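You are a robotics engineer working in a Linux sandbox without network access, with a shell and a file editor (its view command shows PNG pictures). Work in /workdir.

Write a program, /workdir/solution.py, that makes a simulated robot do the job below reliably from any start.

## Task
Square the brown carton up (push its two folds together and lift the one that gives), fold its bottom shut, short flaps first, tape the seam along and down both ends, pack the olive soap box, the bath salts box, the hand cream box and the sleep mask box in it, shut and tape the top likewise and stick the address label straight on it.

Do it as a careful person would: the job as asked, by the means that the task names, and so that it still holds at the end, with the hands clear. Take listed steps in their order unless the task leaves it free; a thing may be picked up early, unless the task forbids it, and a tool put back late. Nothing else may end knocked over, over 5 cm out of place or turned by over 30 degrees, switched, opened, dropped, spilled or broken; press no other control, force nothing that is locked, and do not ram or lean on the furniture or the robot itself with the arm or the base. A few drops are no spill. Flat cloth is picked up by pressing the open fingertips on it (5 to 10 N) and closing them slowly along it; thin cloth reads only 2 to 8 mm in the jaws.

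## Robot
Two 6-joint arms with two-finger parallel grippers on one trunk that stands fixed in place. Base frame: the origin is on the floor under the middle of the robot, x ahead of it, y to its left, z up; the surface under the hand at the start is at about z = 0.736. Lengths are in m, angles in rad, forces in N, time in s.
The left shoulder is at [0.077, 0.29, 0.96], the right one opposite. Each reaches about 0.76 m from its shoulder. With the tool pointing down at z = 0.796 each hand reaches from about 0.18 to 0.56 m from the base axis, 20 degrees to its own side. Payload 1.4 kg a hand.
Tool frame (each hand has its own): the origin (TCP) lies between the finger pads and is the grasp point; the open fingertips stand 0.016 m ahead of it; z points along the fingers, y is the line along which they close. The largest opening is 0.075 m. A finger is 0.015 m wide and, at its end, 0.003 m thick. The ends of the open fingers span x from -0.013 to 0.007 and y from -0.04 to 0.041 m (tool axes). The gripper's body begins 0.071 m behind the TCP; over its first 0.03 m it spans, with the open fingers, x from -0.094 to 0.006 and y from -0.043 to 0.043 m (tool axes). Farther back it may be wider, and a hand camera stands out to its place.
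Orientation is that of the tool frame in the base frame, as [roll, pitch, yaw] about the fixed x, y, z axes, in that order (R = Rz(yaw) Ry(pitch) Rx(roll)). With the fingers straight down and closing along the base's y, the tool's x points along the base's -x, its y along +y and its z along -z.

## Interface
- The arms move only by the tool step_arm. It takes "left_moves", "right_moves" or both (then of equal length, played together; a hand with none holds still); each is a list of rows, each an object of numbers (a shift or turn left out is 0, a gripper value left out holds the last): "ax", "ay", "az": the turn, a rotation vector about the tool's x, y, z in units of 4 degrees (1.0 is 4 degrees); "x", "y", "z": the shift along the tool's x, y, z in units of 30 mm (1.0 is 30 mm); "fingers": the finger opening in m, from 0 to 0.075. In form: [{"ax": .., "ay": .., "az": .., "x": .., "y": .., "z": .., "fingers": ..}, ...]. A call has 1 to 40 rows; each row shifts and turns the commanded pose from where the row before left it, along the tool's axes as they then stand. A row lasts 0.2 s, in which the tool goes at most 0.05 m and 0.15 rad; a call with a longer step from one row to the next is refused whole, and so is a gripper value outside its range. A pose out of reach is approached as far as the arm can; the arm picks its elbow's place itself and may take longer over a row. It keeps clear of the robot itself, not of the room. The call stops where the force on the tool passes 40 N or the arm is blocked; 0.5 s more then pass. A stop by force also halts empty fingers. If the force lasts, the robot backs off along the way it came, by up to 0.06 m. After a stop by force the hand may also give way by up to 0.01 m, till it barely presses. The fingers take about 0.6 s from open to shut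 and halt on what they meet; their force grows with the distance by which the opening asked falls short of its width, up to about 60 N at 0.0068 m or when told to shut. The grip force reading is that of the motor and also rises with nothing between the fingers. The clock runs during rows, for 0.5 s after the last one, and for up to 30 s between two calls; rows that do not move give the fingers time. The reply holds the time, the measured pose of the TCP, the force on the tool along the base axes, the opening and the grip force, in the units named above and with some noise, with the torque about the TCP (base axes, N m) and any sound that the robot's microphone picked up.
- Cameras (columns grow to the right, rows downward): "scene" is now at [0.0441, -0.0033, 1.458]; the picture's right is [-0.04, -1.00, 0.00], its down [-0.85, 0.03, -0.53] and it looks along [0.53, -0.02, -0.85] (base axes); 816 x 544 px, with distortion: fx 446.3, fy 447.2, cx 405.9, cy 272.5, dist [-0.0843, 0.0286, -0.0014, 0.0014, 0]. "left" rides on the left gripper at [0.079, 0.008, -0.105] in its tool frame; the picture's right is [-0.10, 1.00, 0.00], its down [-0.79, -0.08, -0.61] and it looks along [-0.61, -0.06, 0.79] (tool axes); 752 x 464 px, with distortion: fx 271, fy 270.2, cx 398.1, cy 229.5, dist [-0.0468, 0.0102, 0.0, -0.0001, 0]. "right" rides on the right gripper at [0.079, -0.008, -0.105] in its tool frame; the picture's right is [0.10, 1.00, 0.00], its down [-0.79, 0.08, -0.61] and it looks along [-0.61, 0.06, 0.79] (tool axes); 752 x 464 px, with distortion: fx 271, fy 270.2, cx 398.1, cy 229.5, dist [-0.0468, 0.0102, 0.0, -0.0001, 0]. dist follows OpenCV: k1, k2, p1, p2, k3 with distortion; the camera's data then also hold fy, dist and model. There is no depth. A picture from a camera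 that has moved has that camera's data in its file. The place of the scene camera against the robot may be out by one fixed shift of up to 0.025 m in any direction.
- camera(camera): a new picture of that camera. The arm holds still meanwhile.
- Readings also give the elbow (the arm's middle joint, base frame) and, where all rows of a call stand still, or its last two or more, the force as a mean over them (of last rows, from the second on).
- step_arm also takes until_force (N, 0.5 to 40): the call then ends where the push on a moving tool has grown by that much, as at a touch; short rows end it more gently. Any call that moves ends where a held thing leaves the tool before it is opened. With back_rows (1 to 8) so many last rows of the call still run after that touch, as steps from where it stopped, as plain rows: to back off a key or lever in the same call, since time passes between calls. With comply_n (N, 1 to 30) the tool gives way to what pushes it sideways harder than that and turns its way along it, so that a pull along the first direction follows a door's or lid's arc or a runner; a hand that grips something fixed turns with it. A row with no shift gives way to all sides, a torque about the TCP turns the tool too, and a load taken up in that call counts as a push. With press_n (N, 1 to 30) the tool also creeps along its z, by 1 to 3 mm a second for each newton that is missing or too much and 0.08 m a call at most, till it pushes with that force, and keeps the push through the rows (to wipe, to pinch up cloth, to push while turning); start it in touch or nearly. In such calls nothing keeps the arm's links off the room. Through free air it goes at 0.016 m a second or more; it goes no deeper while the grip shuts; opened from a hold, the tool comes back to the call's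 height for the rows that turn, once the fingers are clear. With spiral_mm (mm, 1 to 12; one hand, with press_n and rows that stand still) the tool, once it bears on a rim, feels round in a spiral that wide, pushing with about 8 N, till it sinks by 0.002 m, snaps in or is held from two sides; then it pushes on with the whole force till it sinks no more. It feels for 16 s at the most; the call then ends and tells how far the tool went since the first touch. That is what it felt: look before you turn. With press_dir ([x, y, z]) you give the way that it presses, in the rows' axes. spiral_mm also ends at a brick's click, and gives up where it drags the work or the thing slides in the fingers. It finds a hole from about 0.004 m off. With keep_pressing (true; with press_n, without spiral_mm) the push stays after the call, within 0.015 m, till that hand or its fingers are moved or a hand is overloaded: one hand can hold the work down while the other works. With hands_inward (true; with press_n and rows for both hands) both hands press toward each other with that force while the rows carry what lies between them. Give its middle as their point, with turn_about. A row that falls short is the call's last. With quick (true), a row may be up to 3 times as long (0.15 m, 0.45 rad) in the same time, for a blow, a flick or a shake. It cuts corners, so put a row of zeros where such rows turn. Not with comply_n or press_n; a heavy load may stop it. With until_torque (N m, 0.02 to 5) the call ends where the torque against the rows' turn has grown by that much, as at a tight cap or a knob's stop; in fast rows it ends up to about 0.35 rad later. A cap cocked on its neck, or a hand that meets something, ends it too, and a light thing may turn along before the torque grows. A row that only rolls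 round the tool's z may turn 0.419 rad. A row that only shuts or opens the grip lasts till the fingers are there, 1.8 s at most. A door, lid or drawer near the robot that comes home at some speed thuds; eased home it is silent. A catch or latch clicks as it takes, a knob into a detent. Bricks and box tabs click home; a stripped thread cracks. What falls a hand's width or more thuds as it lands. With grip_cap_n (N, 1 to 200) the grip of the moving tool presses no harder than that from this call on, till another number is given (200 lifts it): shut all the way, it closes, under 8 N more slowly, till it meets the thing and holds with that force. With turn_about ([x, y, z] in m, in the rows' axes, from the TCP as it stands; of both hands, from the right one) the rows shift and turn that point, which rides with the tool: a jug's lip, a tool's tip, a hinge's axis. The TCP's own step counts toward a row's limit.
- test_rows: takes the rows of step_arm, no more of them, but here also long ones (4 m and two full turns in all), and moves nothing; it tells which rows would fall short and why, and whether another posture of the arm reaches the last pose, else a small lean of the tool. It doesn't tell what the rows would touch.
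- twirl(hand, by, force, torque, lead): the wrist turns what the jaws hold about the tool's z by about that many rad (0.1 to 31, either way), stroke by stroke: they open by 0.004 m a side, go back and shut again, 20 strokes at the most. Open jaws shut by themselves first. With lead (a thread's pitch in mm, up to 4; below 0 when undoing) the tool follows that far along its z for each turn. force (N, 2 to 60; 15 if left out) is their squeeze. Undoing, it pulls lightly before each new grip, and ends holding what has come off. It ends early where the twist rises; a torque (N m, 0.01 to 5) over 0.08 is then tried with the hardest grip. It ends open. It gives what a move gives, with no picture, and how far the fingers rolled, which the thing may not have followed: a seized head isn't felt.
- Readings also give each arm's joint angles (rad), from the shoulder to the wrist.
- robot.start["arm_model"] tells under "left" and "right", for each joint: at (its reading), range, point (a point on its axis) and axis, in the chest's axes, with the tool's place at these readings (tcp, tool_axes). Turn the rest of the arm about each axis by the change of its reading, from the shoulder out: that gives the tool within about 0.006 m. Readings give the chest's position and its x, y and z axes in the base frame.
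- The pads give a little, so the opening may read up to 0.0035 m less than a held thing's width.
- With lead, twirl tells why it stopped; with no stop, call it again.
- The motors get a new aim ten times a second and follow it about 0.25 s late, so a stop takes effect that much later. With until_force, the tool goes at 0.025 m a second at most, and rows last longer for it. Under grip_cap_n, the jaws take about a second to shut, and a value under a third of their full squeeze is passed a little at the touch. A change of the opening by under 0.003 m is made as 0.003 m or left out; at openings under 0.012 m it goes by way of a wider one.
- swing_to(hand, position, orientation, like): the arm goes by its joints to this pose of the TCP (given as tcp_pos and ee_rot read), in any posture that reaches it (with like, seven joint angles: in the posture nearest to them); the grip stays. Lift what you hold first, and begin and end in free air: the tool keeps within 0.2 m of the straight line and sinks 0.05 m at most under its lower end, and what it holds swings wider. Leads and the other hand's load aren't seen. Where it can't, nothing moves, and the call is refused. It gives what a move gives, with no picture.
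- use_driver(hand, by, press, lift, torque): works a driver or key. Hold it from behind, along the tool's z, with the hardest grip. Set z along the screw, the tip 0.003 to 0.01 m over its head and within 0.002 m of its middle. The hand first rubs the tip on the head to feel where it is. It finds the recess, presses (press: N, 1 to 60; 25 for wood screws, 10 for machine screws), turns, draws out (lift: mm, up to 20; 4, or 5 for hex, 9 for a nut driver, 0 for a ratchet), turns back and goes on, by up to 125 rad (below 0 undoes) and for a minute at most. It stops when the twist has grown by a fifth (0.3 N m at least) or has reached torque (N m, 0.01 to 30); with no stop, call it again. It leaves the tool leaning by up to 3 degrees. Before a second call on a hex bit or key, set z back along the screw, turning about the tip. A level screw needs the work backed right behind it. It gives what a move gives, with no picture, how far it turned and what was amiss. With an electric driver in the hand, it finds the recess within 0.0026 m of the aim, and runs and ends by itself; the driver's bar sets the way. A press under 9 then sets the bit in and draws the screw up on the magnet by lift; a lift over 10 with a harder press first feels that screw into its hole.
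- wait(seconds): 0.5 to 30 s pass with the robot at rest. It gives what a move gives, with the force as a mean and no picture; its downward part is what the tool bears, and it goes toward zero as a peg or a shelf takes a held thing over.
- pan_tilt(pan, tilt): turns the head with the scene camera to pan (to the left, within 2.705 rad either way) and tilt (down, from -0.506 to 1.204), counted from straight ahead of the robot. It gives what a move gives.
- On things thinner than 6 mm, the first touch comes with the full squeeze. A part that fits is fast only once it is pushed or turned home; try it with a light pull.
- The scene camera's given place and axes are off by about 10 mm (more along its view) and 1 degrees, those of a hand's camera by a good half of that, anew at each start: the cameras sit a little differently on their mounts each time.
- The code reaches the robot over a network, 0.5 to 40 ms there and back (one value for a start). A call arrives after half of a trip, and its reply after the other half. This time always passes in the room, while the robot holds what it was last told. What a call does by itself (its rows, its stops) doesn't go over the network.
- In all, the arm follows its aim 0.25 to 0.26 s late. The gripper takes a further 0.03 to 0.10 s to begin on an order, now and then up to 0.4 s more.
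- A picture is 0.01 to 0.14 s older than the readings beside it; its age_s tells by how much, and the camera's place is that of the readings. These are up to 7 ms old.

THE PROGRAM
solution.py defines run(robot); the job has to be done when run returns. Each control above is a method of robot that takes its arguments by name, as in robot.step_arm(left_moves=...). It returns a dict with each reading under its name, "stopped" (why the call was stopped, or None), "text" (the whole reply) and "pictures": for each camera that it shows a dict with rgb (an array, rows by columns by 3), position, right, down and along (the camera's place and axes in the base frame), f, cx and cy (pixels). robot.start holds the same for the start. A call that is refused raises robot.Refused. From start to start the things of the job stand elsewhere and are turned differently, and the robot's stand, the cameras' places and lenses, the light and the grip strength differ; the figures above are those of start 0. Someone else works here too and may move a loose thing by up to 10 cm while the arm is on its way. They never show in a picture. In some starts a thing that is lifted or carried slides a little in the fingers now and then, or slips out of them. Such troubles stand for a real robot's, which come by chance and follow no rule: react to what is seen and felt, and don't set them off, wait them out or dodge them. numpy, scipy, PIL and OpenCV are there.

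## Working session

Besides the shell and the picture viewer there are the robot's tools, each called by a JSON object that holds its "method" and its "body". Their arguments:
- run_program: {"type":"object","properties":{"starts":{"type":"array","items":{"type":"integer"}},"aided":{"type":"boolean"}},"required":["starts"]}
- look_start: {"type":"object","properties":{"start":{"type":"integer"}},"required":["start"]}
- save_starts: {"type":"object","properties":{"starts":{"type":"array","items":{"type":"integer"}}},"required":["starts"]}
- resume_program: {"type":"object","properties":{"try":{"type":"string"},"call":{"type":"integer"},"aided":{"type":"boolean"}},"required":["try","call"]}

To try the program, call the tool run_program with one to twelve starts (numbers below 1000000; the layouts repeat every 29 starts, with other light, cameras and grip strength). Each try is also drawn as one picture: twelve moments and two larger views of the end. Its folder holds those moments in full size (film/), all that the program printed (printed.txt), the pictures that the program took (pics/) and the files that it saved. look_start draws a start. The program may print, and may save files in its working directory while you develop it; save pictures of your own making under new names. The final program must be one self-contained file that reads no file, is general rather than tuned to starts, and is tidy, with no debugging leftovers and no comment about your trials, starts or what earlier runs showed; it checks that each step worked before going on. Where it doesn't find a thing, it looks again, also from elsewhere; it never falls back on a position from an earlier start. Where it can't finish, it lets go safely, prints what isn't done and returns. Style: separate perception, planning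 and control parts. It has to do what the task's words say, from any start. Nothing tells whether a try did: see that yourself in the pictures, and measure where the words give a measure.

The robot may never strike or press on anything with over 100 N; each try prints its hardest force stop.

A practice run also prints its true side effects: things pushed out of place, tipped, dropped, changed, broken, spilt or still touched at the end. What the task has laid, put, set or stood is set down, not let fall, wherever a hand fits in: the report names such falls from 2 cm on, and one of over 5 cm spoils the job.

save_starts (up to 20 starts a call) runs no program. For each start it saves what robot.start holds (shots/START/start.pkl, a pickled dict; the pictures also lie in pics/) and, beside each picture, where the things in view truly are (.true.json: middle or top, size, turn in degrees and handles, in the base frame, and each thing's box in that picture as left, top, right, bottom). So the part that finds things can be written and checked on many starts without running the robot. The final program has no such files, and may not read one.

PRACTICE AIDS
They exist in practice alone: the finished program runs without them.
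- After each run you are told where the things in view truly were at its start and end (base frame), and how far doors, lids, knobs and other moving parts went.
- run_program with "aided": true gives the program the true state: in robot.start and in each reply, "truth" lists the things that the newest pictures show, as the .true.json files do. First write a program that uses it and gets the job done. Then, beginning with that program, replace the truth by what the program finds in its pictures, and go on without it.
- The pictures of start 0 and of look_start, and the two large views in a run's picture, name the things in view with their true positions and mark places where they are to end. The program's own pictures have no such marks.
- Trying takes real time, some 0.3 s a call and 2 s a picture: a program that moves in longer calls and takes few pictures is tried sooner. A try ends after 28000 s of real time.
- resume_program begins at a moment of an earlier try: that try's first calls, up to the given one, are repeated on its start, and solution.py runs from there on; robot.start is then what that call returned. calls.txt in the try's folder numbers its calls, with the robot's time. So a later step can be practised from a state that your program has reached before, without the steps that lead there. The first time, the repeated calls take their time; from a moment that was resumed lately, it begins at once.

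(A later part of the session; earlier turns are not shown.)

```bash
cd /workdir && cat src/05_things.py src/10_control.py
```

```text
# ======================================================================================
# The things' models
# ======================================================================================

LONG, SHORT, BOARD = 0.22, 0.16, 0.004        # the carton's inner length and width, its board
FLAP = 0.081
LONG_HINGE, SHORT_HINGE = 0.0505, 0.0465      # from the middle of the walls to the flaps' creases
INSET = 0.003                                 # of a flap's side from its wall's corner
NEAR, RIGHT, FAR, LEFT = range(4)             # the walls of the standing carton
ENDS, SIDES = (LEFT, RIGHT), (NEAR, FAR)
END_WALL, SIDE_WALL = dict(zip(HANDS, ENDS)), dict(zip(HANDS, SIDES))
UPPER, LOWER = range(2)
SQUARE = np.pi / 2
FLAT_HALF = vec((LONG + SHORT) / 2, LONG_HINGE + FLAP, 0.007)
END, TOP = LONG / 2 + BOARD, LONG_HINGE + BOARD / 2   # the outer faces of the shut carton, from its middle


class Carton:
    """Four hinged walls round the z axis, the long ones along x, with a flap at either end of each.

    `angle` is that of the near left corner. A flap is at 0 in line with its wall and at SQUARE when shut."""

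    def __init__(self, pose, angle=SQUARE, flaps=None):
        self.pose, self.angle, self._walls, self._panels = pose, angle, {}, None
        self.flaps = np.zeros((2, 4)) if flaps is None else np.array(flaps, float)

    def wall(self, wall):
        """A wall's frame: in the middle of its board, x along it, y inward and z along the carton's axis."""
        if wall not in self._walls:
            slant = vec(np.cos(self.angle), np.sin(self.angle), 0.0)
            middle = (-SHORT * slant, LONG * X, SHORT * slant, -LONG * X)[wall] / 2
            R = rot_z(np.pi * (wall // 2) + self.angle * (wall % 2))
            self._walls[wall] = compose(self.pose, (middle - BOARD / 2 * R[:, 1], R))
        return self._walls[wall]

    def flap(self, wall, end=UPPER, angle=None):
        """A flap's frame: in the middle of its crease, x along that, y inward and z to its free edge."""
        angle = self.flaps[end, wall] if angle is None else angle
        R = rot_y(np.pi * end)
        return compose(self.wall(wall), ((LONG_HINGE, SHORT_HINGE)[wall % 2] * R[:, 2], R @ rot_x(-angle)))

    def panels(self, but=()):
        """The walls, the upper flaps and the lower flaps, as boxes: pose and half sizes. `but` leaves out upper flaps."""
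        if not self._panels:
            halves = [vec((LONG, SHORT)[wall % 2] / 2, BOARD / 2, (LONG_HINGE, SHORT_HINGE)[wall % 2]) for wall in range(4)]
            self._panels = [(self.wall(wall), halves[wall]) for wall in range(4)] + [
                (backed(self.flap(wall, end), -FLAP / 2), vec(halves[wall][0] - INSET, BOARD / 2, FLAP / 2))
                for end in (UPPER, LOWER) for wall in range(4)]
        return [panel for index, panel in enumerate(self._panels) if index - 4 not in but]

    def bounds(self):
        """The box round it all."""
        points = local(self.pose, np.vstack([corners(panel) for panel in self.panels()]))
        return (place(self.pose, (points.max(0) + points.min(0)) / 2), self.pose[1]), np.ptp(points, axis=0) / 2

    def footing(self, height):
        """The level pose under its middle."""
        return vec(*self.pose[0][:2], height), rot_z(heading(self.pose[1][:, 0]))

    def stands(self):
        return self.pose[1][2, 2] > 0.9

    def shut(self, end):
        return self.flaps[end, list(SIDES)].min() > rad(78)

    def at(self, pose):
        return Carton(pose, self.angle, self.flaps)

    def moved(self, source, target):
        """The carton moved so that a frame that is fixed to it comes from one pose to another."""
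        return self.at(compose(target, compose(invert(source), self.pose)))

    def folded(self, walls, degrees):
        """The carton with some upper flaps at other angles."""
        flaps = self.flaps.copy()
        flaps[UPPER, list(walls)] = rad(degrees)
        return Carton(self.pose, self.angle, flaps)

    def inverted(self):
        """The same carton, described with its other end as the upper one."""
        return Carton((self.pose[0], self.pose[1] @ rot_x(np.pi)), np.pi - self.angle, self.flaps[::-1, [FAR, RIGHT, NEAR, LEFT]])


def lying(flat, angle):
    """The carton opened by an angle from flat, still on the same long wall."""
    return Carton(compose(flat, (vec(np.cos(angle) - 1, 0.0, np.sin(angle)) * SHORT / 2 + BOARD * UP, rot_x(SQUARE))), angle)


def flat_of(carton):
    """The pose that the lying carton has when it is flat."""
    R = rot_z(heading(carton.pose[1][:, 0]))
    return carton.wall(NEAR)[0] + R @ (SHORT / 2, 0.0, -BOARD / 2), R


def ways_to_rest(carton, height, righted):
    """How else the carton may have come to rest at its place. On its flaps it has the same outline as on its bottom, once `righted`."""
    spot = carton.footing(height)
    standing = Carton(above(spot, LONG_HINGE + FLAP))
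    if not (carton.shut(UPPER) or carton.shut(LOWER)):
        return [lying(spot, rad(angle)) for angle in (2, 26, 60)] + [Carton(standing.pose, rad(angle)) for angle in (55, 82)]
    standing = standing.folded(range(4), 90)
    return [standing.at(compose(spot, ((SHORT / 2 + BOARD) * UP, rot_x(-SQUARE)))), standing.inverted().at(above(spot, TOP)) if righted else standing]


CORNERS = np.array(list(itertools.product((-1.0, 1.0), repeat=3)))
GOODS = ("olive soap box", "bath salts box", "hand cream box", "sleep mask box")
USUAL_HALF = dict(zip(GOODS, np.array([(75, 48, 30), (70, 45, 40), (85, 34, 30), (75, 50, 26)]) / 2000))
LABEL_HALF = vec(0.057, 0.038, 0.0)           # x along the label, from its free end to its feeder
FEEDER = (vec(0.026, 0.0, -0.0375), np.eye(3)), vec(0.059, 0.06, 0.0375)


def corners(box):
    return place(box[0], CORNERS * box[1])


def stacked(boxes):
    return tuple(np.array(part) for part in zip(*[(pose[0], pose[1], half) for pose, half in boxes]))


def within_frame(pose, boxes):
    """Boxes given in a pose's frame, in the outer frame."""
    return [(compose(pose, own), half) for own, half in boxes]


def drum(x, y, radius, *heights):
    angles = np.linspace(0, 2 * np.pi, 16, endpoint=False)
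    return np.array([(x + radius * np.cos(a), y + radius * np.sin(a), z) for z in heights for a in angles])


# The tape gun: x from its handle to its roller, z along the roll's axis and up when it lies on its plate.
GUN_HEIGHT, GUN_WEIGHT = 0.029, 4.3
ROLL, ROLLER, GUN_CENTRE = vec(0.04, 0.01, 0.0), vec(0.141, -0.05, 0.0), vec(0.026, 0.0, -0.01)
HANDLE = (vec(-0.09, -0.018, 0.0), np.eye(3)), vec(0.063, 0.011, 0.015)
GUN_BOXES = [HANDLE, ((ROLL, np.eye(3)), vec(0.048, 0.048, 0.029)), ((vec(0.115, -0.035, 0.0), rot_z(-0.5)), vec(0.042, 0.018, 0.029))]
GUN_ROOM = (vec(0.0, -0.02, 0.0), np.eye(3)), vec(0.16, 0.085, GUN_HEIGHT)
GUN_BALLS = np.array([(x, -0.018, 0.0, 0.018) for x in (-0.14, -0.115, -0.09, -0.04)]
                     + [(0.04 + 0.028 * np.cos(a), 0.01 + 0.028 * np.sin(a), 0.0, 0.029) for a in np.arange(6) * np.pi / 3]
                     + [(x, y, z, 0.015) for x, y in ((0.141, -0.05), (0.11, -0.033)) for z in (-0.014, 0.014)])
GUN_FEET = drum(0.03, 0.0, 0.05, 0.0)[::4]
GUN_PARTS = [corners(HANDLE), drum(0.04, 0.01, 0.0527, -0.024, 0.024), drum(0.04, 0.01, 0.036, 0.024)]


# ======================================================================================
# Control: moving the arms and taking pictures
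# ======================================================================================

class View:
    """A picture with its camera."""

    def __init__(self, name, picture, q, give, widths):
        self.name, self.q, self.give, self.widths, self.rgb = name, q, give, widths, picture["rgb"]
        self.told = (np.array(picture["position"], float),
                     Rotation.from_matrix(np.column_stack([picture[k] for k in ("right", "down", "along")])).as_matrix())
        self.pose, self.hands, self.balls = self.told, {}, {}
        self.focal = vec(picture["f"], picture.get("fy", picture["f"]))
        self.centre = vec(picture["cx"], picture["cy"])
        self.dist = np.array(picture.get("dist", np.zeros(5)), float)

    def _distortion(self, x, y):
        k1, k2, p1, p2, k3 = self.dist
        r = np.minimum(x * x + y * y, 4.0)
        return 1 + r * (k1 + r * (k2 + r * k3)), 2 * p1 * x * y + p2 * (r + 2 * x * x), p1 * (r + 2 * y * y) + 2 * p2 * x * y

    def project(self, points, pose=None):
        P = local(pose or self.pose, points)
        depth = np.maximum(P[..., 2], 1e-3)
        x, y = P[..., 0] / depth, P[..., 1] / depth
        gain, dx, dy = self._distortion(x, y)
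        return np.stack([x * gain + dx, y * gain + dy], -1) * self.focal + self.centre

    def rays(self, pixels):
        xd, yd = np.moveaxis((np.asarray(pixels, float) - self.centre) / self.focal, -1, 0)
        x, y = xd, yd
        for _ in range(10):
            gain, dx, dy = self._distortion(x, y)
            x, y = (xd - dx) / gain, (yd - dy) / gain
        return np.stack([x, y, np.ones_like(x)], -1) @ self.pose[1].T


class Rig:
    """The robot, moved in true poses: makes up for the readings' errors, friction, loads and pushes."""

    ROW_SHIFT, ROW_TURN = 0.044, 0.135

    def __init__(self, robot):
        self.robot, self.reading = robot, robot.start
        self.arm = {hand: TrueArm(hand) for hand in HANDS}
        self.mount = {name: np.zeros(6) for name in HANDS + ("scene",)}
        self.home = {hand: self.read_joints(hand) for hand in HANDS}
        self.sent = {hand: self.read_pose(hand) for hand in HANDS}
        self.aim = {hand: self.pose(hand) for hand in HANDS}
        self.lead = {hand: np.zeros(6) for hand in HANDS}
        self.trim = {hand: np.zeros(6) for hand in HANDS}
        self.load = {hand: Load() for hand in HANDS}

    def call(self, name, **arguments):
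        try:
            reply = getattr(self.robot, name)(**arguments)
        except self.robot.Refused as refusal:
            raise Unfinished("the robot refused: %s" % refusal) from None
        if "left_tcp_pos" in reply:
            self.reading = reply
        return reply

    def read_pose(self, hand):
        return (np.array(self.reading[hand + "_tcp_pos"]),
                Rotation.from_euler("xyz", self.reading[hand + "_ee_rot"]).as_matrix())

    def read_joints(self, hand):
        coarse = np.array(self.reading[hand + "_joint angles"])[[0, 1, 3, 4, 5, 6]]
        fine = NOMINAL[hand].joints(self.read_pose(hand))
        return fine if np.abs(fine - coarse).max() < 0.02 else coarse

    def torques(self, hand):
        """What loads the motors, from how far they are off their commands."""
        return STIFFNESS * np.clip(self.read_joints(hand) - NOMINAL[hand].joints(self.sent[hand]), -0.4, 0.4)

    def joints(self, hand):
        return self.arm[hand].from_reading(self.read_joints(hand)) + GIVE * self.torques(hand)

    def pose(self, hand):
        return self.arm[hand].forward(self.joints(hand))

    def width(self, hand):
        return self.reading[hand + "_grip_width"]

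    def where(self, hand):
        """The place of the hand's working point."""
        return place(self.pose(hand), self.load[hand].point)

    def lag(self, hand):
        """Where the working point is, less where it was aimed."""
        return self.where(hand) - place(self.aim[hand], self.load[hand].point)

    def push(self, hand):
        """The force that the working point exerts, from the motors' loads."""
        arm, q, load = self.arm[hand], self.joints(hand), self.load[hand]
        torques = -self.torques(hand) - STIFFNESS * self.lead[hand] - load.weight * arm.jacobian(q, load.centre)[2]
        trust = 1 / vec(0.4, 0.6, 0.5, 0.07, 0.07, 0.07)
        return np.linalg.lstsq(arm.jacobian(q, load.point).T * trust[:, None], torques * trust, rcond=None)[0]

    def look(self, name="scene"):
        picture = self.call("camera", camera=name)["pictures"][name]
        view = View(name, picture, {hand: self.read_joints(hand) for hand in HANDS},
                    {hand: GIVE * self.torques(hand) for hand in HANDS}, {hand: self.width(hand) for hand in HANDS})
        self.correct(view)
        return view

    def correct(self, view, hands=HANDS):
        """Give a view the true poses of its camera and of the hands."""
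        for hand in hands:
            q = self.arm[hand].from_reading(view.q[hand]) + view.give[hand]
            view.hands[hand] = self.arm[hand].forward(q)
            if hands is HANDS:
                view.balls[hand] = self.arm[hand].balls(q, view.widths[hand])
        mount = self.mount[view.name]
        view.pose = compose(view.told, (mount[:3], turn(mount[3:])))
        if view.name != "scene":
            view.pose = compose(view.hands[view.name], compose(invert(NOMINAL[view.name].forward(view.q[view.name])), view.pose))

    def turn_head(self, pan, tilt):
        self.call("pan_tilt", pan=float(pan), tilt=float(tilt))

    def wait(self, seconds):
        self.call("wait", seconds=float(seconds))

    def _commands(self, hand, poses):
        """What to command for these true poses, with the lead that overcomes each joint's friction."""
        arm = self.arm[hand]
        before, lead, commands, leads = arm.joints(self.aim[hand]), self.lead[hand], [], []
        for pose in poses:
            q = arm.joints(pose)
            friction = vec(0.005, 0.006, 0.009, 0.009, 0.007, 0.006)
            friction[1] += 0.0011 * abs(arm.gravity_torques(q)[1])
            lead = np.clip(lead + 3.0 * (q - before), -friction, friction)
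            wanted = arm.to_reading(q) + lead + self.trim[hand] + arm.strain(q, self.load[hand], push_of(pose))
            wanted[2] = max(wanted[2], 0.3)
            commands.append(NOMINAL[hand].forward(np.clip(wanted, JOINT_MIN + 0.003, JOINT_MAX - 0.003)))
            leads.append(lead)
            before = q
        return commands, leads

    def anchor(self, hand):
        """Make the robot's commanded pose known again, where the hand now is."""
        self.aim[hand], self.lead[hand], self.trim[hand] = self.pose(hand), np.zeros(6), np.zeros(6)
        command = self._commands(hand, [self.aim[hand]])[0][0]
        try:
            self.call("swing_to", hand=hand, position=command[0].tolist(), like=self.reading[hand + "_joint angles"],
                      orientation=Rotation.from_matrix(command[1]).as_euler("xyz").tolist())
            self.sent[hand] = command
        except Unfinished:
            self.sent[hand] = self.read_pose(hand)

    def relax(self):
        """Stop pushing on anything, and forget the loads that are gone."""
        for hand in HANDS:
            self.aim[hand], self.trim[hand] = self.pose(hand), np.zeros(6)
        self.move(hold=10, **self.aim)
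        self.load = {hand: load if self.width(hand) > 0.0002 else Load() for hand, load in self.load.items()}

    def follow(self, paths, fingers=None, hold=0, **options):
        """Play a pose per row for each hand named."""
        count = max(len(path) for path in paths.values()) + hold
        paths = {hand: list(path) + [path[-1]] * (count - len(path)) for hand, path in paths.items()}
        plans = {hand: self._commands(hand, path) for hand, path in paths.items()}
        steps = []
        for i in range(count):
            ends = {hand: (plan[0][i - 1] if i else self.sent[hand], plan[0][i]) for hand, plan in plans.items()}
            parts = int(max(np.max(np.divide(apart(*pair), (0.049, 0.147))) for pair in ends.values())) + 1
            steps += [(i, {hand: blend(*pair, (k + 1) / parts) for hand, pair in ends.items()}) for k in range(parts)]
        for first in range(0, len(steps), 40):
            moves = {hand + "_moves": [] for hand in paths}
            for i, step in steps[first:first + 40]:
                for hand, command in step.items():
                    shift, R = compose(invert(self.sent[hand]), command)
                    row = dict(zip(("x", "y", "z", "ax", "ay", "az"), np.r_[shift / 0.03, deg(turn_of(R)) / 4].tolist()))
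                    if fingers and hand in fingers:
                        row["fingers"] = float(np.clip(fingers[hand], 0.0, OPEN))
                    moves[hand + "_moves"].append(row)
                    self.sent[hand], self.aim[hand], self.lead[hand] = command, paths[hand][i], plans[hand][1][i]
            reply = self.call("step_arm", **moves, **options)
            if reply["stopped"] or "out of reach" in reply["text"]:
                for hand in paths:
                    self.sent[hand] = self.read_pose(hand)
                    self.anchor(hand)
                if "left the tool" in reply["text"] and not any(self.load[hand].source for hand in paths):    # it had only grazed both fingers
                    reached = np.argmin(np.sum([[apart(pose, self.aim[hand])[0] for pose in path] for hand, path in paths.items()], 0))
                    return self.follow({hand: path[reached:] for hand, path in paths.items()}, fingers, **options)
                raise Unfinished("an arm was stopped: %s" % (reply["stopped"] or "out of reach"))

    def move(self, step=0.03, fingers=None, hold=0, **ways):
        """Move each hand named in straight lines through its poses, the hands in step with each other."""
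        ways = {hand: way if isinstance(way, list) else [way] for hand, way in ways.items()}
        legs = max(len(way) for way in ways.values())
        ways = {hand: [self.aim[hand]] + way + [way[-1]] * (legs - len(way)) for hand, way in ways.items()}
        limit = (min(step, self.ROW_SHIFT), min(5 * step, self.ROW_TURN))
        paths = {hand: [] for hand in ways}
        for i in range(legs):
            rows = 1 + int(max(max(*np.divide(apart(way[i], way[i + 1]), limit), norm(push_of(way[i]) - push_of(way[i + 1])) / 3)
                               for way in ways.values()))
            for hand, way in ways.items():
                paths[hand] += [blend(way[i], way[i + 1], (k + 1) / rows) for k in range(rows)]
        self.follow(paths, fingers, hold)

    def sweep(self, step=0.04, fingers=None, **ways):
        """Move each hand named evenly in its joints through these joint angles: for long ways through free air."""
        limit = (min(step, self.ROW_SHIFT), min(5 * step, self.ROW_TURN))
        paths = {}
        for hand, way in ways.items():
            arm, path = self.arm[hand], [self.aim[hand]]
            for a, b in zip([arm.joints(self.aim[hand])] + way, way):
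                dense = [arm.forward(a + (b - a) * t) for t in np.linspace(0, 1, 2 + int(np.abs(b - a).max() / 0.015))]
                for pose, following in zip(dense[1:], dense[2:]):
                    if np.max(np.divide(apart(path[-1], following), limit)) > 1:
                        path.append(pose)
                path += [dense[-1]] * 2
            paths[hand] = path[1:-1]
        self.follow(paths, fingers)

    def grip(self, most=200, **openings):
        """Set the fingers' openings; they squeeze with no more than `most` N."""
        self.follow({hand: [self.aim[hand]] * (4 if most > 60 else 7) for hand in openings}, openings, grip_cap_n=most)

    def steer(self, hand):
        """In touch: trim the commands toward the aim, across the way that the hand pushes."""
        aim, push = self.aim[hand], push_of(self.aim[hand])
        wanted = shifted(aim, push * (self.lag(hand) @ push) / max(push @ push, 1e-9))
        self.trim[hand] = np.clip(self.trim[hand] + 0.7 * (self.arm[hand].joints(wanted) - self.joints(hand)), -0.25, 0.25)

    def settle(self, *hands, rounds=2, within=0.0015):
        """In free air: trim the commands until the hands are where they are aimed."""
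        for _ in range(rounds):
            off = [hand for hand in hands if norm(self.lag(hand)) > within or apart(self.pose(hand), self.aim[hand])[1] > 0.012]
            if not off:
                return
            for hand in off:
                if norm(self.lag(hand)) > 0.006 and self.push(hand) @ unit(self.lag(hand)) < -11:
                    raise Unfinished("the %s hand has met something" % hand)
                error = self.arm[hand].joints(self.aim[hand]) - self.joints(hand)
                self.trim[hand], self.lead[hand] = np.clip(self.trim[hand] + error, -0.25, 0.25), self.lead[hand] + 3 * error
            self.follow({hand: [self.aim[hand]] for hand in off})
```

```bash
cd /workdir && cat src/70_perform.py src/80_job.py
```

```text
# ======================================================================================
# Control: performing a planned manoeuvre
# ======================================================================================

def go(rig, table, boxes, hand, goal, fingers=None, margins=(0.025, 0.008)):
    """Bring an arm to some joint angles, round the things."""
    fingers = {} if fingers is None or abs(fingers - rig.width(hand)) < 0.002 else {hand: fingers}
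    space, start = Space(rig, table, boxes, **fingers), rig.arm[hand].joints(rig.aim[hand])
    if fingers or np.abs(goal - start).max() > 0.001:
        way = next(filter(None, (space.route(hand, start, goal, margin) for margin in margins)), None)
        if way is None:
            raise Unfinished("the %s arm has no free way" % hand)
        rig.trim[hand] = np.zeros(6)
        rig.sweep(fingers=fingers, **{hand: way})


class Performance(Actor):
    """Plays a planned manoeuvre on the robot, and plans the rest anew after each look."""

    def __init__(self, rig, senses, plan):
        super().__init__(plan.chosen)
        self.rig, self.senses, self.plan = rig, senses, plan

    def see(self, sense, expected, *details):
        self.plan.seen.append(getattr(self.senses, sense)(expected, *details))
        if self.plan.ease() < TIGHT:
            self.plan.improve()
        if self.plan.ease(with_following=False) < -ROOMY:
            raise Unfinished("the work has moved out of reach")
        return self.plan.seen[-1]

    def go(self, hand, pose, fingers=None):
        go(self.rig, self.plan.space.table, self.plan.space.things + self.work, hand, self.rig.arm[hand].joints(pose), fingers)

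    def travel(self, fingers=None, **poses):
        """Bring the hands through free air to poses, one after the other."""
        for hand, pose in poses.items():
            self.go(hand, pose, fingers)
        self.rig.settle(*poses)

    def rest(self, *hands):
        for hand in hands:
            self.go(hand, WATCH[hand], 0.0)

    def move(self, step, fingers=None, hold=0, steer=(), settle=(), **ways):
        """Move in straight lines, by `step` a row. Then the hands in `steer` or `settle` make up for their lag."""
        self.rig.move(step, fingers, hold, **ways)
        for hand in ways:
            if self.rig.load[hand].source and self.rig.width(hand) < 0.0002:
                raise Unfinished("the %s hand has lost its hold" % hand)
            if norm(self.rig.lag(hand)) > 0.035:
                raise Unfinished("the %s hand has slipped or is caught" % hand)
        self.rig.settle(*settle)
        for hand in steer:
            self.rig.steer(hand)

    def withdraw(self, hand, way):
        """Move up along the part of a way that lies above the hand."""
        self.rig.move(0.015, **{hand: [pose for pose in way[:-1] if pose[0][2] > self.rig.pose(hand)[0][2]] + way[-1:]})

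    def grip(self, **openings):
        self.rig.grip(**openings)

    def take(self, hand, thickness, load=Load(), most=200):
        """Shut a hand on something that thick."""
        self.rig.grip(most, **{hand: 0.0})
        if not max(0.4 * thickness, thickness - 0.012, 0.0002) < self.rig.width(hand) < 1.2 * thickness + 0.005:
            self.release(hand, 0.025)
            raise Unfinished("the %s hand has missed its grip" % hand)
        self.bear(hand, load)

    def bear(self, hand, load):
        """Say what a shut hand holds."""
        self.rig.load[hand] = load._replace(source=load.source or self.rig.load[hand].source or self.rig.aim[hand][:2])

    def release(self, hand, by):
        self.rig.load[hand], self.rig.trim[hand] = Load(), self.rig.trim[hand] * (self.rig.load[hand].weight < 2)
        self.rig.grip(**{hand: self.rig.width(hand) + by})

    def let_go(self):
        """After a trouble: put back what is carried, and lift the hands off the work. Only the label stays in the fingers."""
        rig = self.rig
        with suppress(Unfinished):
            rig.relax()
        for hand, load in sorted(rig.load.items(), key=lambda item: item[1].weight):
            with suppress(Unfinished):
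                if load.weight:
                    put_back(self, hand, load.source)
            with suppress(Unfinished):
                if rig.width(hand) > BOARD / 3:
                    self.release(hand, 0.025)
                if apart(rig.aim[hand], WATCH[hand])[0] > 0.05:
                    space = Space(rig, self.plan.space.table, self.plan.space.things)
                    plan = best_plan(space, [partial(back_off, hand=hand, pose=rig.aim[hand], work=self.work)])
                    plan.manoeuvre(Performance(rig, self.senses, plan))


# ======================================================================================
# The job
# ======================================================================================

ASIDE = {"left": (vec(0.18, 0.52, 1.0), tool(55, 10)), "right": (vec(0.17, -0.55, 1.0), tool(-60, 10))}
ROUGH_TABLE_HEIGHT = 0.736
ATTEMPTS = 8
SQUEEZES = ((0.0027, 0.002, (22, 27)), (0.0033, 0.001, (22, 28)), (0.002, 0.003, (22, 28, 33)))    # how deep each hand pushes, and how hard


class Bench:
    """What is known of the things on the table, and looking for them."""

    righted = False

    def __init__(self, rig, senses):
        self.rig, self.senses = rig, senses
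        self.table = self.carton = self.gun = self.gun_home = self.label = self.label_hold = None
        self.goods, self.packed = {}, {}

    def things(self, *but):
        if self.carton is None:
            return []
        named = {name: [box] for name, box in self.goods.items()}
        named["carton"] = [self.carton.bounds()]
        named["gun"] = within_frame(self.gun, GUN_BOXES)
        named["label"] = within_frame(self.label, [FEEDER]) + [(self.label, LABEL_HALF)]
        return [box for name, boxes in named.items() if name not in but for box in boxes]

    def space(self, *but):
        return Space(self.rig, self.table, self.things(*but))

    def rest(self):
        for hand in HANDS:
            go(self.rig, self.table, self.things("carton") + self.carton.panels(), hand, self.rig.arm[hand].joints(WATCH[hand]), 0.0)

    def tour(self, hand, *stops):
        """Views by a hand's camera from some lists of joint angles."""
        views = []
        for pending in stops:
            while pending:
                goal = pending.pop(int(np.abs(pending - self.rig.joints(hand)).sum(1).argmin()))
                with suppress(Unfinished):
                    go(self.rig, self.table, self.things(), hand, goal, margins=[0.05])
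                    views.append(self.rig.look(hand))
        go(self.rig, self.table, self.things(), hand, self.rig.arm[hand].joints(ASIDE[hand]), margins=(0.05, 0.03))
        return views

    def survey(self):
        """Look at the table with all cameras, calibrate the robot on the flat carton, and find the things."""
        rig, senses = self.rig, self.senses
        for hand in HANDS:
            rig.anchor(hand)
        rig.sweep(fingers=dict.fromkeys(HANDS, OPEN), **{hand: [rig.arm[hand].joints(ASIDE[hand])] for hand in HANDS})
        rig.turn_head(-0.2, 1.0)
        first = [Picture(rig.look(), plan_grid(0.01, ROUGH_TABLE_HEIGHT)[25:55, 50:130].reshape(-1, 3))]
        self.table = senses.table = Table(first[0], ROUGH_TABLE_HEIGHT)
        flat = found(find_flat_carton(first[0], self.table), "flat carton")
        self.table.carve(first, [(flat, FLAT_HALF + 0.008)])
        goods = [point for point in (spot_goods(name, first, self.table) for name in GOODS) if point is not None]
        beside = {"left": np.median(goods or [flat[0] + 0.35 * Y], 0), "right": (find_gun(first, self.table) or shifted(flat, -0.3 * Y))[0]}
        views = [first[0].view]
        for hand in HANDS:
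            space = Space(rig, self.table, [])
            views += self.tour(hand, space.viewpoints(hand, flat[0], 8), space.viewpoints(hand, beside[hand], 3, (0.3, 0.4)))
        views.append(rig.look())
        flat = senses.calibrate(views, flat)
        self.table = senses.table = Table(senses.picture(views[-1]), flat[0][2])
        pictures = [senses.picture(view) for view in views]
        senses.usual = {camera: np.median([picture.base for picture in pictures if picture.view.name == camera], 0) for camera in CAMERAS}
        self.goods = {name: found(find_goods(name, pictures, self.table), name) for name in GOODS}
        self.gun = self.gun_home = found(find_gun(pictures, self.table), "tape gun")
        self.label = found(find_label(pictures, self.table), "label")
        self.carton = lying(flat, rad(2))
        self.table.carve(pictures, self.things("carton") + within_frame(self.gun, [GUN_ROOM])
                         + [(flat, FLAT_HALF), (self.label, LABEL_HALF + 0.03 * UP)])
        self.rest()

    def find(self, name, finder, *places):
        """What finder(pictures) gives; if that is nothing, the hands' cameras look at some places from elsewhere."""
        self.rest()
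        pictures = self.senses.pictures()
        thing = finder(pictures)
        for hand in HANDS:
            if thing is None:
                views = self.tour(hand, *(self.space().viewpoints(hand, point, 2, (0.28, 0.42), 0.05) for point in places))
                pictures += map(self.senses.picture, views + [self.rig.look()])
                thing = finder(pictures)
                self.rest()
        return found(thing, name)

    def find_carton(self, expected):
        self.carton, guesses = expected, [expected] + ways_to_rest(expected, self.table.height, self.righted)
        self.carton = self.find("carton", lambda pictures: find_carton(self.senses.sights(pictures), guesses, doubts_at_rest), expected.pose[0])

    def find_gun(self, expected):
        self.gun = expected
        self.gun = self.find("tape gun", partial(find_gun, table=self.table), expected[0])

    def find_box(self, name, expected):
        """Find one of the goods that is not yet packed, on the table or in the carton; if it has moved, from close by."""
        self.goods[name] = known = expected, self.goods[name][1]

        def finder(pictures):
            close = len(pictures) > len(CAMERAS)
            box = find_goods(name, pictures, self.table, known, tumbled=close)
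            self.goods[name] = box or known
            return box if close or box and apart(box[0], expected)[0] < 0.012 else None

        self.goods[name] = box = self.find(name, finder, expected[0], self.carton.pose[0])
        if self.carton.shut(LOWER) and (np.abs(local(self.carton.pose, box[0][0])) < (LONG / 2, SHORT / 2, 1.0)).all():
            self.packed[name] = within_frame(invert(self.carton.pose), [self.goods.pop(name)])[0]

    def find_all(self):
        """Find the things anew: any of them may have been moved."""
        self.find_carton(self.carton)
        untouched = self.gun is self.gun_home
        self.find_gun(self.gun)
        self.gun_home = self.gun if untouched else self.gun_home
        for name, (pose, _) in list(self.goods.items()):
            self.find_box(name, pose)
        if not self.label_hold:
            self.label = self.find("label", partial(find_label, table=self.table), self.label[0])


def merit(plan, wanted):
    """0 for a plan with the room wanted, and less by what it lacks; what is to follow may have a little less."""
    return min(plan.ease(with_following=False) - wanted, 0) + min(plan.ease() - wanted + TIGHT, 0)


def both_ways(box):
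    return [((box[0][0], box[0][1] @ rot_z(half)), box[1]) for half in (0, np.pi)]


class Job(Bench):
    """The steps of the job. Each goes on from how the things are, and raises Unfinished unless it sees that it is done."""

    attempt, hints = 0, ()

    # ---- Planning and making room

    def wanted_room(self):
        return TIGHT * (0.6 + self.attempt % 2)

    def plan(self, handled, *manoeuvres, attempts=2):
        return best_plan(self.space(*handled), manoeuvres, attempts, self.wanted_room(), self.hints)

    def perform(self, plan):
        if plan.ease(with_following=False) < -TIGHT * (1 + self.attempt / 2):
            raise Unfinished("the arms have no room for it")
        do, self.hints = Performance(self.rig, self.senses, plan), plan.hints()
        try:
            return plan.manoeuvre(do)
        except Unfinished:
            do.let_go()
            raise

    def arrange(self, handled, *groups):
        """A plan from the first of some groups of manoeuvres that has room enough, for which the goods and the gun are moved if need be."""
        loose, options = tuple(name for name in ("gun", *self.goods) if name not in handled), []
        for manoeuvres, ignored in itertools.product(filter(None, groups), dict.fromkeys([(), tuple(self.goods), loose])):
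            plan = self.plan([*handled, *ignored], *manoeuvres, attempts=3 + self.attempt)
            options.append((merit(plan, self.wanted_room()) - TIGHT / 3 * len(options), plan, ignored))
            if max(option[0] for option in options) >= -TIGHT / 3 * len(options):
                break
        _, plan, ignored = max(options, key=lambda option: option[0])

        def ease_with(boxes):
            return plan.within(Space(self.rig, self.table, plan.space.things + boxes)).ease() - min(plan.ease(), TIGHT)

        for name in ignored:
            if ease_with(within_frame(self.gun, GUN_BOXES) if name == "gun" else [self.goods[name]]) < -0.001:
                (self.lay_gun_ready if name == "gun" else partial(self.lay_box_aside, name))(
                    lambda boxes: ease_with([(pose, half + 0.01) for pose, half in boxes]) > -0.001)
        return plan.within(self.space(*handled))

    def work_on_carton(self, manoeuvre, *handled, most_shifts=1):
        """Perform a manoeuvre on the carton, after shifting that to a better place if need be."""
        for shifts_left in range(most_shifts, -1, -1):
            direct = partial(manoeuvre, carton=self.carton)
            plan = self.arrange(["carton", *handled], [direct], shifts_left and shifts(self.carton, manoeuvre))
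            if plan.manoeuvre is direct:
                return self.perform(plan)
            self.find_carton(self.perform(plan))

    def move_gun(self, *goals):
        self.find_gun(self.perform(self.plan(["gun"], *(partial(move_gun, gun=self.gun, goal=goal) for goal in goals))))

    def ease_of_taking(self, gun):
        return Plan(self.space("gun", "carton"), lambda do: take_gun(do, gun, taping_grip(do))).ease()

    def lay_gun_ready(self, harmless=lambda boxes: True):
        """Lay the gun out of the way and, if it can be, so that it can be taken for taping."""
        def places(wish):
            return self.space("gun").free_places(wish, (0.06, 0.06, 0.3), GUN_BALLS, GUN_FEET, 0.012)

        ready = (gun for gun in places((vec(0.46, -0.58, self.gun[0][2]), rot_z(rad(40))))
                 if all(self.ease_of_taking(swung(gun, gun[0], yaw * UP)) > TIGHT for yaw in (-0.08, 0.08)))
        goals = (gun for gun in itertools.chain(ready, places(self.gun)) if harmless(within_frame(gun, GUN_BOXES)))
        self.move_gun(*itertools.islice(goals, 5))

    def neighbours(self, name):
        return [box for other, box in self.goods.items() if other != name]

    def lay_box(self, name, wish, suits):
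        """Lay one of the goods near a point, in a place for which suits(box) holds."""
        def takings():
            return [dict(hand=hand, name=name, box=box) for box in both_ways(self.goods[name]) for hand in self.hands_for(box[0][0])]

        def moving():
            return self.plan(["carton", *self.goods], *(partial(move_box, **taking, goal=goal, around=self.carton.panels() + self.neighbours(name))
                                                        for pair in goals for taking in takings() for goal, _ in pair), attempts=1)

        (middle, _), half = self.goods[name]
        places = (pose for spread, margin in (((0.08, 0.08, 2.0), 0.02), ((0.08, 0.2, 2.0), 0.012), ((0.1, 0.5, 2.0), 0.01)) for pose in
                  self.space(name).free_places((vec(*wish, middle[2]), np.eye(3)), spread, filling(half, 0.012), CORNERS[::2] * half, margin))
        goals = list(itertools.islice((both_ways((pose, half)) for pose in places if any(map(suits, both_ways((pose, half))))), 4))
        plan = moving()
        if plan.ease() < 0:
            drawing = self.plan([name], *(partial(draw_box, **taking) for taking in takings()), attempts=3)
            if drawing.ease() > plan.ease():
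                self.find_box(name, self.perform(drawing))
                plan = moving()
        self.find_box(name, self.perform(plan))

    def lay_box_aside(self, name, harmless):
        """Lay one of the goods out of the way, where it can easily be taken."""
        space, around = self.space("carton", *self.goods), self.carton.panels() + self.neighbours(name)
        self.lay_box(name, (0.36, 0.25), lambda box: any(
            Plan(space, lambda do: pick_box(do, hand, name, box, box_grip(do, box[1], -30, -10, 20), around)).ease() > 0
            for hand in self.hands_for(box[0][0])) and harmless([box]))

    def hands_for(self, point):
        """The hands that reach a point on the table with ease, or else the nearer one."""
        distances = {hand: norm((point - self.rig.arm[hand].shoulder)[:2]) for hand in HANDS}
        return [hand for hand in HANDS if distances[hand] < max(0.52, min(distances.values()) + 0.03)]

    # ---- The steps

    def square_up(self):
        if not self.carton.stands() and self.carton.angle < rad(17):
            *depths, forces = SQUEEZES[self.attempt % len(SQUEEZES)]
            self.find_carton(self.work_on_carton(partial(open_up, depths=dict(zip(HANDS, depths)), forces=forces)))
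            if self.carton.angle < rad(17):
                raise Unfinished("it has stayed flat")
        if not self.carton.stands():
            self.find_carton(self.work_on_carton(stand_up))
        if not self.carton.stands():
            raise Unfinished("it does not stand")

    def fold(self):
        """Fold the upper flaps so far that they can be pressed shut."""
        def folded(walls, degrees):
            return self.carton.flaps[UPPER, list(walls)].min() > rad(degrees) and abs(self.carton.angle - SQUARE) < rad(8)

        tallest = max((2 * half[2] for _, half in self.packed.values()), default=0.0)
        deepest = min(90 + deg(np.arcsin(min((2 * SHORT_HINGE - BOARD - tallest) / FLAP, 1.0))), DEEPEST)
        for manoeuvre, walls, degrees in ((tuck, [LEFT], 50), (fold, range(4), 28)):
            if not folded(walls, degrees):
                self.find_carton(self.work_on_carton(partial(manoeuvre, deepest=deepest)))
            if not folded(walls, degrees):
                raise Unfinished("the flaps have sprung back")

    def seal(self):
        if self.ease_of_taking(self.gun) < TIGHT / 2:
            self.lay_gun_ready()
        self.fold()
        self.find_carton(self.work_on_carton(partial(tape, gun=self.gun), "gun"))
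        shares = [share for share in tape_shares(self.senses.pictures(), self.carton) if share is not None]
        if not self.carton.shut(UPPER) or min(shares, default=0.0) < 0.7:
            raise Unfinished("the tape does not hold all the way")

    def turn_over(self):
        height, halves = self.table.height, [self.goods[name][1] for name in GOODS]
        if self.carton.stands() and self.carton.shut(UPPER):
            self.find_carton(self.work_on_carton(partial(lay_down, height=height)))
        if not self.carton.stands():
            self.righted = True
            self.find_carton(self.perform(self.plan(["carton"], *(
                partial(set_upright, carton=self.carton, height=height, following=partial(try_packing, halves=halves, hand=hand))
                for hand in HANDS), attempts=1)))
        if not (self.carton.stands() and self.carton.shut(LOWER)):
            raise Unfinished("it does not stand on its bottom")

    def pack(self, name):
        """Pack one of the goods; first the carton or the box is moved, if no hand can both take it and put it in."""
        def packing(hand, box):
            return partial(pack, carton=self.carton, hand=hand, name=name, box=box, packed=packed, loose=self.neighbours(name))

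        packed, handled = list(self.packed.values()), ["carton", *self.goods]
        for moves_left in (2, 1, 0) * (name in self.goods):
            box = self.goods[name]
            trials = [partial(try_packing, halves=[box[1]], hand=hand, packed=packed) for hand in HANDS]
            trial = self.plan(["carton"], *(partial(one, carton=self.carton) for one in trials))
            taker, enough, self.hints = trial.manoeuvre.keywords["hand"], min(trial.ease(), TIGHT) - 0.002, trial.chosen
            plan = self.plan(handled, *(packing(hand, one) for hand in self.hands_for(box[0][0]) for one in both_ways(box)), attempts=1)
            if plan.ease() > max(enough, 0) or not moves_left:
                self.packed[name] = self.perform(plan)
                del self.goods[name]
                return self.find_carton(self.carton)
            if trial.ease() > 0 or moves_left == 1:
                space = self.space(*handled)
                self.lay_box(name, (0.38, 0.2 if taker == "left" else -0.02), lambda box: taker in self.hands_for(box[0][0])
                             and Plan(space, packing(taker, box), trial.chosen).ease() > enough)
            else:
                self.find_carton(self.perform(self.plan(["carton"], *(shift for one in trials for shift in shifts(self.carton, one)))))

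    def stick_label(self):
        if not self.label_hold:
            self.label_hold = self.work_on_carton(partial(take_label, label=self.label), "label")
        if self.rig.load["left"].source:
            self.work_on_carton(partial(lay_label, hold=self.label_hold), most_shifts=0)
        self.find_carton(self.carton)
        goal = compose(self.carton.pose, LABEL_SPOT)
        label = self.find("label on the carton", partial(fit_label, guess=goal, spread=(0.015, 0.015, 0.0005, 0.1)), goal[0])
        self.work_on_carton(partial(smooth_label, label=label), most_shifts=0)
        self.rest()
        if apart(label, goal)[1] > rad(8):
            print("The label is not straight.")

    def return_gun(self):
        self.move_gun(self.gun_home)
        near(self.gun, self.gun_home, "tape gun")

    def steps(self):
        return [("finding the things", self.survey), ("squaring the carton up", self.square_up),
                ("shutting and taping the bottom", self.seal), ("turning the carton over", self.turn_over),
                *(("packing the " + name, partial(self.pack, name)) for name in GOODS),
                ("shutting and taping the top", self.seal), ("sticking the label on", self.stick_label),
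                ("putting the tape gun back", self.return_gun)]

    def carry_out(self, name, step):
        """Try a step until it is done; gives whether it is."""
        for self.attempt in range(ATTEMPTS):
            try:
                if self.attempt and self.carton:
                    self.find_all()
                step()
                return True
            except Unfinished as trouble:
                print("Trouble with %s: %s." % (name, trouble))
        return False


def run(robot):
    rig = Rig(robot)
    job = Job(rig, Senses(rig))
    undone = list(itertools.dropwhile(lambda step: job.carry_out(*step), job.steps()))
    if len(undone) > 1 and job.gun is not job.gun_home and job.carry_out(*undone[-1]):
        undone.pop()
    print("Not done: %s." % ", ".join(name for name, _ in undone) if undone else "All done.")
```

```bash
cd /workdir && sed -n 560,725p src/60_moves.py && cat src/45_senses.py
```

```text
    aside = vec(do.choose(-0.05, 0.0, 0.05), do.choose(-0.05, 0.0, 0.05), 0.0)

    def at(shift, height):
        return compose(pose, shifted(askew, shift + height * UP))

    do.among([box] + around)
    do.travel(opening, **{hand: at(aside * X, 0.06)})
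    pose = do.see("box", pose, name, half, hand)
    do.among([(pose, half)] + around)
    do.mind(2 * box_gaps(stacked(around), place(at(0, 0), TIP + np.outer((-1, 1), opening / 2 * Y))).min() - 0.006)
    do.move(0.02, settle=[hand], **{hand: at(0.8 * aside * X, 0.04)})
    do.move(0.012, **{hand: at(0, 0)})
    do.take(hand, 2 * half[1], load_of(grip, filling(half, 0.012), 1.0), GENTLE)
    do.among(around)
    do.move(0.02, **{hand: [at(0.8 * aside, 0.018), at(aside, 0.05)]})


def put_box(do, hand, box, grip, entry, around, look=lambda: None):
    """Bring a box down from a height to its place, and let go of it. It may come down on an edge, and rock flat."""
    tilt = rad(do.choose(-26, 0, 26))
    pose = compose(box[0], compose(((0.003 + abs(tilt) * box[1][1]) * UP, rot_x(tilt)), grip))
    over = (pose[0] + (do.choose(-0.04, 0.0, 0.04), do.choose(-0.04, 0.0, 0.04), entry),
            turn(rad([do.choose(-25, 0, 25), do.choose(-25, 0, 25), 0.0])) @ pose[1])
    way = [(pose[0] + (over[0] - pose[0]) * (t * t, t * t, t), blend(pose, over, t * t)[1]) for t in (1.0, 0.75, 0.5, 0.3, 0.15)]
    do.among(around)
    do.travel(**{hand: over})
    look()
    try:
        do.move(0.015, settle=[hand], **{hand: way[1:3]})
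        do.move(0.01, **{hand: way[3:] + [pose]})
        do.release(hand, 0.009)
    finally:
        do.withdraw(hand, way[::-1])


def put_in(do, hand, half, grip, carton, packed, loose=()):
    """Set a box down in the next quarter of the carton; it and those packed before are given in the carton's frame.

    The far row goes close to its wall, and gives way up to that when the fingers bring the near row."""
    quarter = QUARTERS[len(packed)]
    x = half[0] + do.choose(0.003, 0.008, 0.015)
    y = SHORT / 2 - half[1] - do.choose(0.007, 0.009, 0.012) if quarter[1] > 0 else do.choose(-0.04, -0.025, -0.005)
    box = (vec(quarter[0] * x, y, half[2] - SHORT_HINGE + BOARD / 2), rot_z(np.pi * (quarter[0] > 0))), half
    walls = [(compose(pose, (-0.034 * Y, np.eye(3))), size + (0.0, 0.03, 0.0)) for pose, size in carton.panels()[:8]]
    do.mind(1.0, *(box_gaps(stacked([other]), corners((box[0], half + 0.002 * Y))).min() for other in packed))

    def look():
        do.see("carton", carton)
        do.among(walls + within_frame(carton.pose, [(shifted(pose, 0.008 * Y * (pose[0][1] > 0)), size) for pose, size in packed]))

    put_box(do, hand, within_frame(carton.pose, [box])[0], grip, 0.19, carton.panels() + list(loose), look)
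    return box


def try_packing(do, carton, halves, hand, packed=()):
    """A rehearsal of packing boxes of these half sizes. The right hand needs room beside the carton, where it is handed them."""
    do.mind(-0.1 * (carton.pose[0][1] + 0.16) if hand == "right" else 1.0)
    for half in halves:
        do.take(hand, 2 * half[1])
        packed = [*packed, put_in(do, hand, half, box_grip(do, half, -30, -10, 20), carton, packed)]


def pack(do, carton, hand, name, box, packed, loose):
    grip = box_grip(do, box[1], -30, -10, 20)
    pick_box(do, hand, name, box, grip, carton.panels() + loose)
    return put_in(do, hand, box[1], grip, carton, packed, loose)


def move_box(do, hand, name, box, goal, around):
    grip = box_grip(do, box[1], -40, 0, 45)
    pick_box(do, hand, name, box, grip, around)
    put_box(do, hand, (goal, box[1]), grip, 0.06, around)
    return goal


def draw_box(do, hand, name, box):
    """Slide one of the goods out of a tight spot, to where it can be taken."""
    shift = vec(do.choose(-0.2, -0.06, 0.1), do.choose(-0.12, 0.0, 0.12), 0.0)
    way = [shifted(box[0], t * shift) for t in (0.3, 0.65, 1.0)]
    for pose in way:
        do.fit_in(pose, filling(box[1] - 0.008, 0.008), CORNERS[::2] * box[1])
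    slide(do, box, way, {hand: (0.0, 0.0)}, partial(do.see, "box", box[0], name, box[1], hand))
    do.ahead(lambda do: pick_box(do, hand, name, (way[-1], box[1]), box_grip(do, box[1], -40, 0, 45), TRUNK))
    return way[-1]


# ---- Labelling

LABEL_SPOT = vec(0.0, -0.037, TOP), np.eye(3)
LABEL_LOAD = Load(np.array([(0.0, 0.0, 0.075, 0.05)]))


def pinch(label, hold, x, z, pitch):
    """The left hand's pose at the label's free end; `hold` is its turn and its offset across the label."""
    return compose(label, holding((x, hold[1], z), tool(hold[0], pitch, 90)))


def take_label(do, carton, label):
    """Peel the label off its feeder by its free end; gives the hold on it."""
    hold, pitch = (do.choose(-25, 0, 25), do.choose(-0.015, 0.0, 0.015)), do.choose(52, 65, 75)
    do.mind(0.25 * (box_gaps(stacked([carton.bounds()]), place(label, [(-0.13, -0.03, 0.0)])).min() - 0.05))
    do.among(carton.panels() + within_frame(label, [FEEDER]))
    do.travel(0.036, left=pinch(label, hold, -0.075, 0.002, pitch))
    at = partial(pinch, do.see("label", label), hold, pitch=pitch)
    do.move(0.012, settle=["left"], left=[at(-0.07, -0.003), at(-0.039, -0.003)])
    do.take("left", 0.0)
    do.move(0.008, left=[at(-0.044, 0.017), at(-0.059, 0.057)])
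    do.move(0.015, left=at(-0.099, 0.137))
    do.bear("left", LABEL_LOAD)
    do.ahead(lay_label, carton, hold)
    return hold


def dabbing(do):
    """The right hand's rotation for dabbing, in the label's axes."""
    return tool(do.choose(-22, 0, 22), -do.choose(5, 25, 45), 180)


def dabs(label, R, *places):
    """The right hand's poses as it dabs the label down at some places along it."""
    return [touching(label, (x, 0.0, z), label[1] @ R, -force * UP) for x in places for z, force in ((0.014, 0), (0, 0), (0, 7), (0.014, 0))]


def lay_label(do, carton, hold):
    """Lay the label on the near half of the top and dab its far end down."""
    pitch, R = do.choose(52, 60, 66), dabbing(do)

    def goal():
        return compose(carton.pose, LABEL_SPOT)

    def at(*points):
        return [pinch(goal(), hold, x, z, pitch) for x, z in points]

    do.among(carton.panels())
    do.bear("left", LABEL_LOAD)
    do.travel(0.045, right=above(dabs(goal(), R, 0.12)[0], 0.035))
    do.travel(left=at((-0.013, 0.11))[0])
    carton = do.see("carton", carton)
    do.bear("left", Load())
    do.move(0.01, left=at((-0.013, 0.062), (-0.029, 0.04), (-0.038, 0.012)))
    do.move(0.015, right=dabs(goal(), R, 0.04, 0.015)[:-1])
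    do.release("left", 0.014)
    do.move(0.01, left=at((-0.075, 0.018), (-0.13, 0.06)))
    do.move(0.015, right=above(dabs(goal(), R, 0.015)[0], 0.03))


def smooth_label(do, carton, label):
    way = dabs(label, dabbing(do), 0.045, 0.022, 0.0, -0.022, -0.045)
    do.among(carton.panels())
    do.travel(0.045, right=above(way[0], 0.02))
    do.see("carton", carton)
    do.move(0.015, right=way + [above(way[-1], 0.02)])


# ---- Getting clear after a trouble

def back_off(do, hand, pose, work):
    """Lift a hand from where it is."""
    back = backed(pose, do.choose(0.0, 0.04, 0.06))
    do.among(work)
    do.move(0.015, **{hand: [back, above(back, do.choose(0.0, 0.05, 0.06))]})


def put_back(do, hand, source):
    do.travel(**{hand: above(source, 0.06)})
    do.move(0.012, **{hand: above(source, 0.002)})


# ======================================================================================
# Perception: looking at the work
# ======================================================================================

CAMERAS = ("scene",) + HANDS


def near(seen, expected, name):
    """A pose that was seen, unless the thing has been moved."""
    if np.max(np.divide(apart(found(seen, name), expected), (0.035, 0.3))) > 1:
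        raise Unfinished("the %s is not where it was" % name)
    return seen


def doubts_at_rest(carton):
    rigid = carton.shut(LOWER) or carton.flaps[UPPER, LEFT] > 0.9
    return doubts(angle=1.2 if rigid else 6, flaps=8 if carton.stands() and not carton.shut(UPPER) else 2)


class Senses:
    """Takes pictures and finds in them how a thing differs from what is expected of it."""

    def __init__(self, rig):
        self.rig, self.table, self.usual = rig, None, {}

    def picture(self, view):
        return Picture(view, self.table.bare, self.usual.get(view.name))

    def pictures(self, *cameras):
        cameras = cameras or [camera for camera in CAMERAS if camera == "scene" or not len(self.rig.load[camera].balls)]
        return [self.picture(self.rig.look(camera)) for camera in cameras]

    def sights(self, pictures):
        return [CartonSight(picture, self.table) for picture in pictures]

    def lags(self, expected):
        """Where the hands are, less where they were aimed."""
        return {hand: self.rig.lag(hand) for hand in expected}

    def carton(self, expected):
        """The carton on the table."""
        sights = self.sights(self.pictures())
        carton = fit_carton(sights, expected, doubts_at_rest(expected))
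        near(carton.wall(NEAR) if agreement(sights, carton) > 0.45 else None, expected.wall(NEAR), "carton")
        return carton

    def hanging(self, expected):
        """The carton as it hangs by its left flap."""
        sights = self.sights(self.pictures())
        carton = fit_carton(sights, expected, doubts(0.006, 0.006, 6, 6, 10, (1, 1, 1, 6)), lambda carton: carton.flap(LEFT))
        return found(carton if agreement(sights, carton) > 0.5 else None, "carton in the hand")

    def gun(self, expected):
        return near(find_gun(self.pictures("scene", "right"), self.table), expected, "tape gun")

    def gun_grip(self, expected):
        return found(find_gun_grip(self.pictures(*CAMERAS), self.rig.pose("right"), expected), "tape gun in the hand")

    def box(self, expected, name, half, hand):
        return near(found(find_goods(name, self.pictures("scene", hand), self.table, (expected, half), False), name)[0], expected, name)

    def label(self, expected):
        return near(fit_label(self.pictures("scene", "left"), expected, (0.008, 0.008, 0.0005, 0.08)), expected, "label")

    def calibrate(self, views, flat):
        """Find the robot's errors from views of the flat carton, and give that's true pose."""
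        own = [[view for view in views if view.name == hand] for hand in HANDS]
        tips = [(mine[0], pixels) for mine, pixels in zip(own, map(find_fingertips, own)) if pixels is not None]
        for reaches in ((50, 50, 35, 20, 10, 5, 3, 3), (10, 5, 3, 3)):
            sightings = [pair for pair in ((view, sight_flat_carton(view, flat, reaches)) for view in views) if pair[1]]
            if min(sum(view.name == hand for view, _ in sightings) for hand in HANDS) < 4:
                raise Unfinished("the hands' cameras do not see the flat carton")
            flat, misfit = calibrate(self.rig, flat, sightings, tips)
            for view in views:
                self.rig.correct(view)
        self.rig.aim = {hand: self.rig.pose(hand) for hand in HANDS}
        if misfit > 6:
            raise Unfinished("the views of the flat carton do not agree")
        return flat
```

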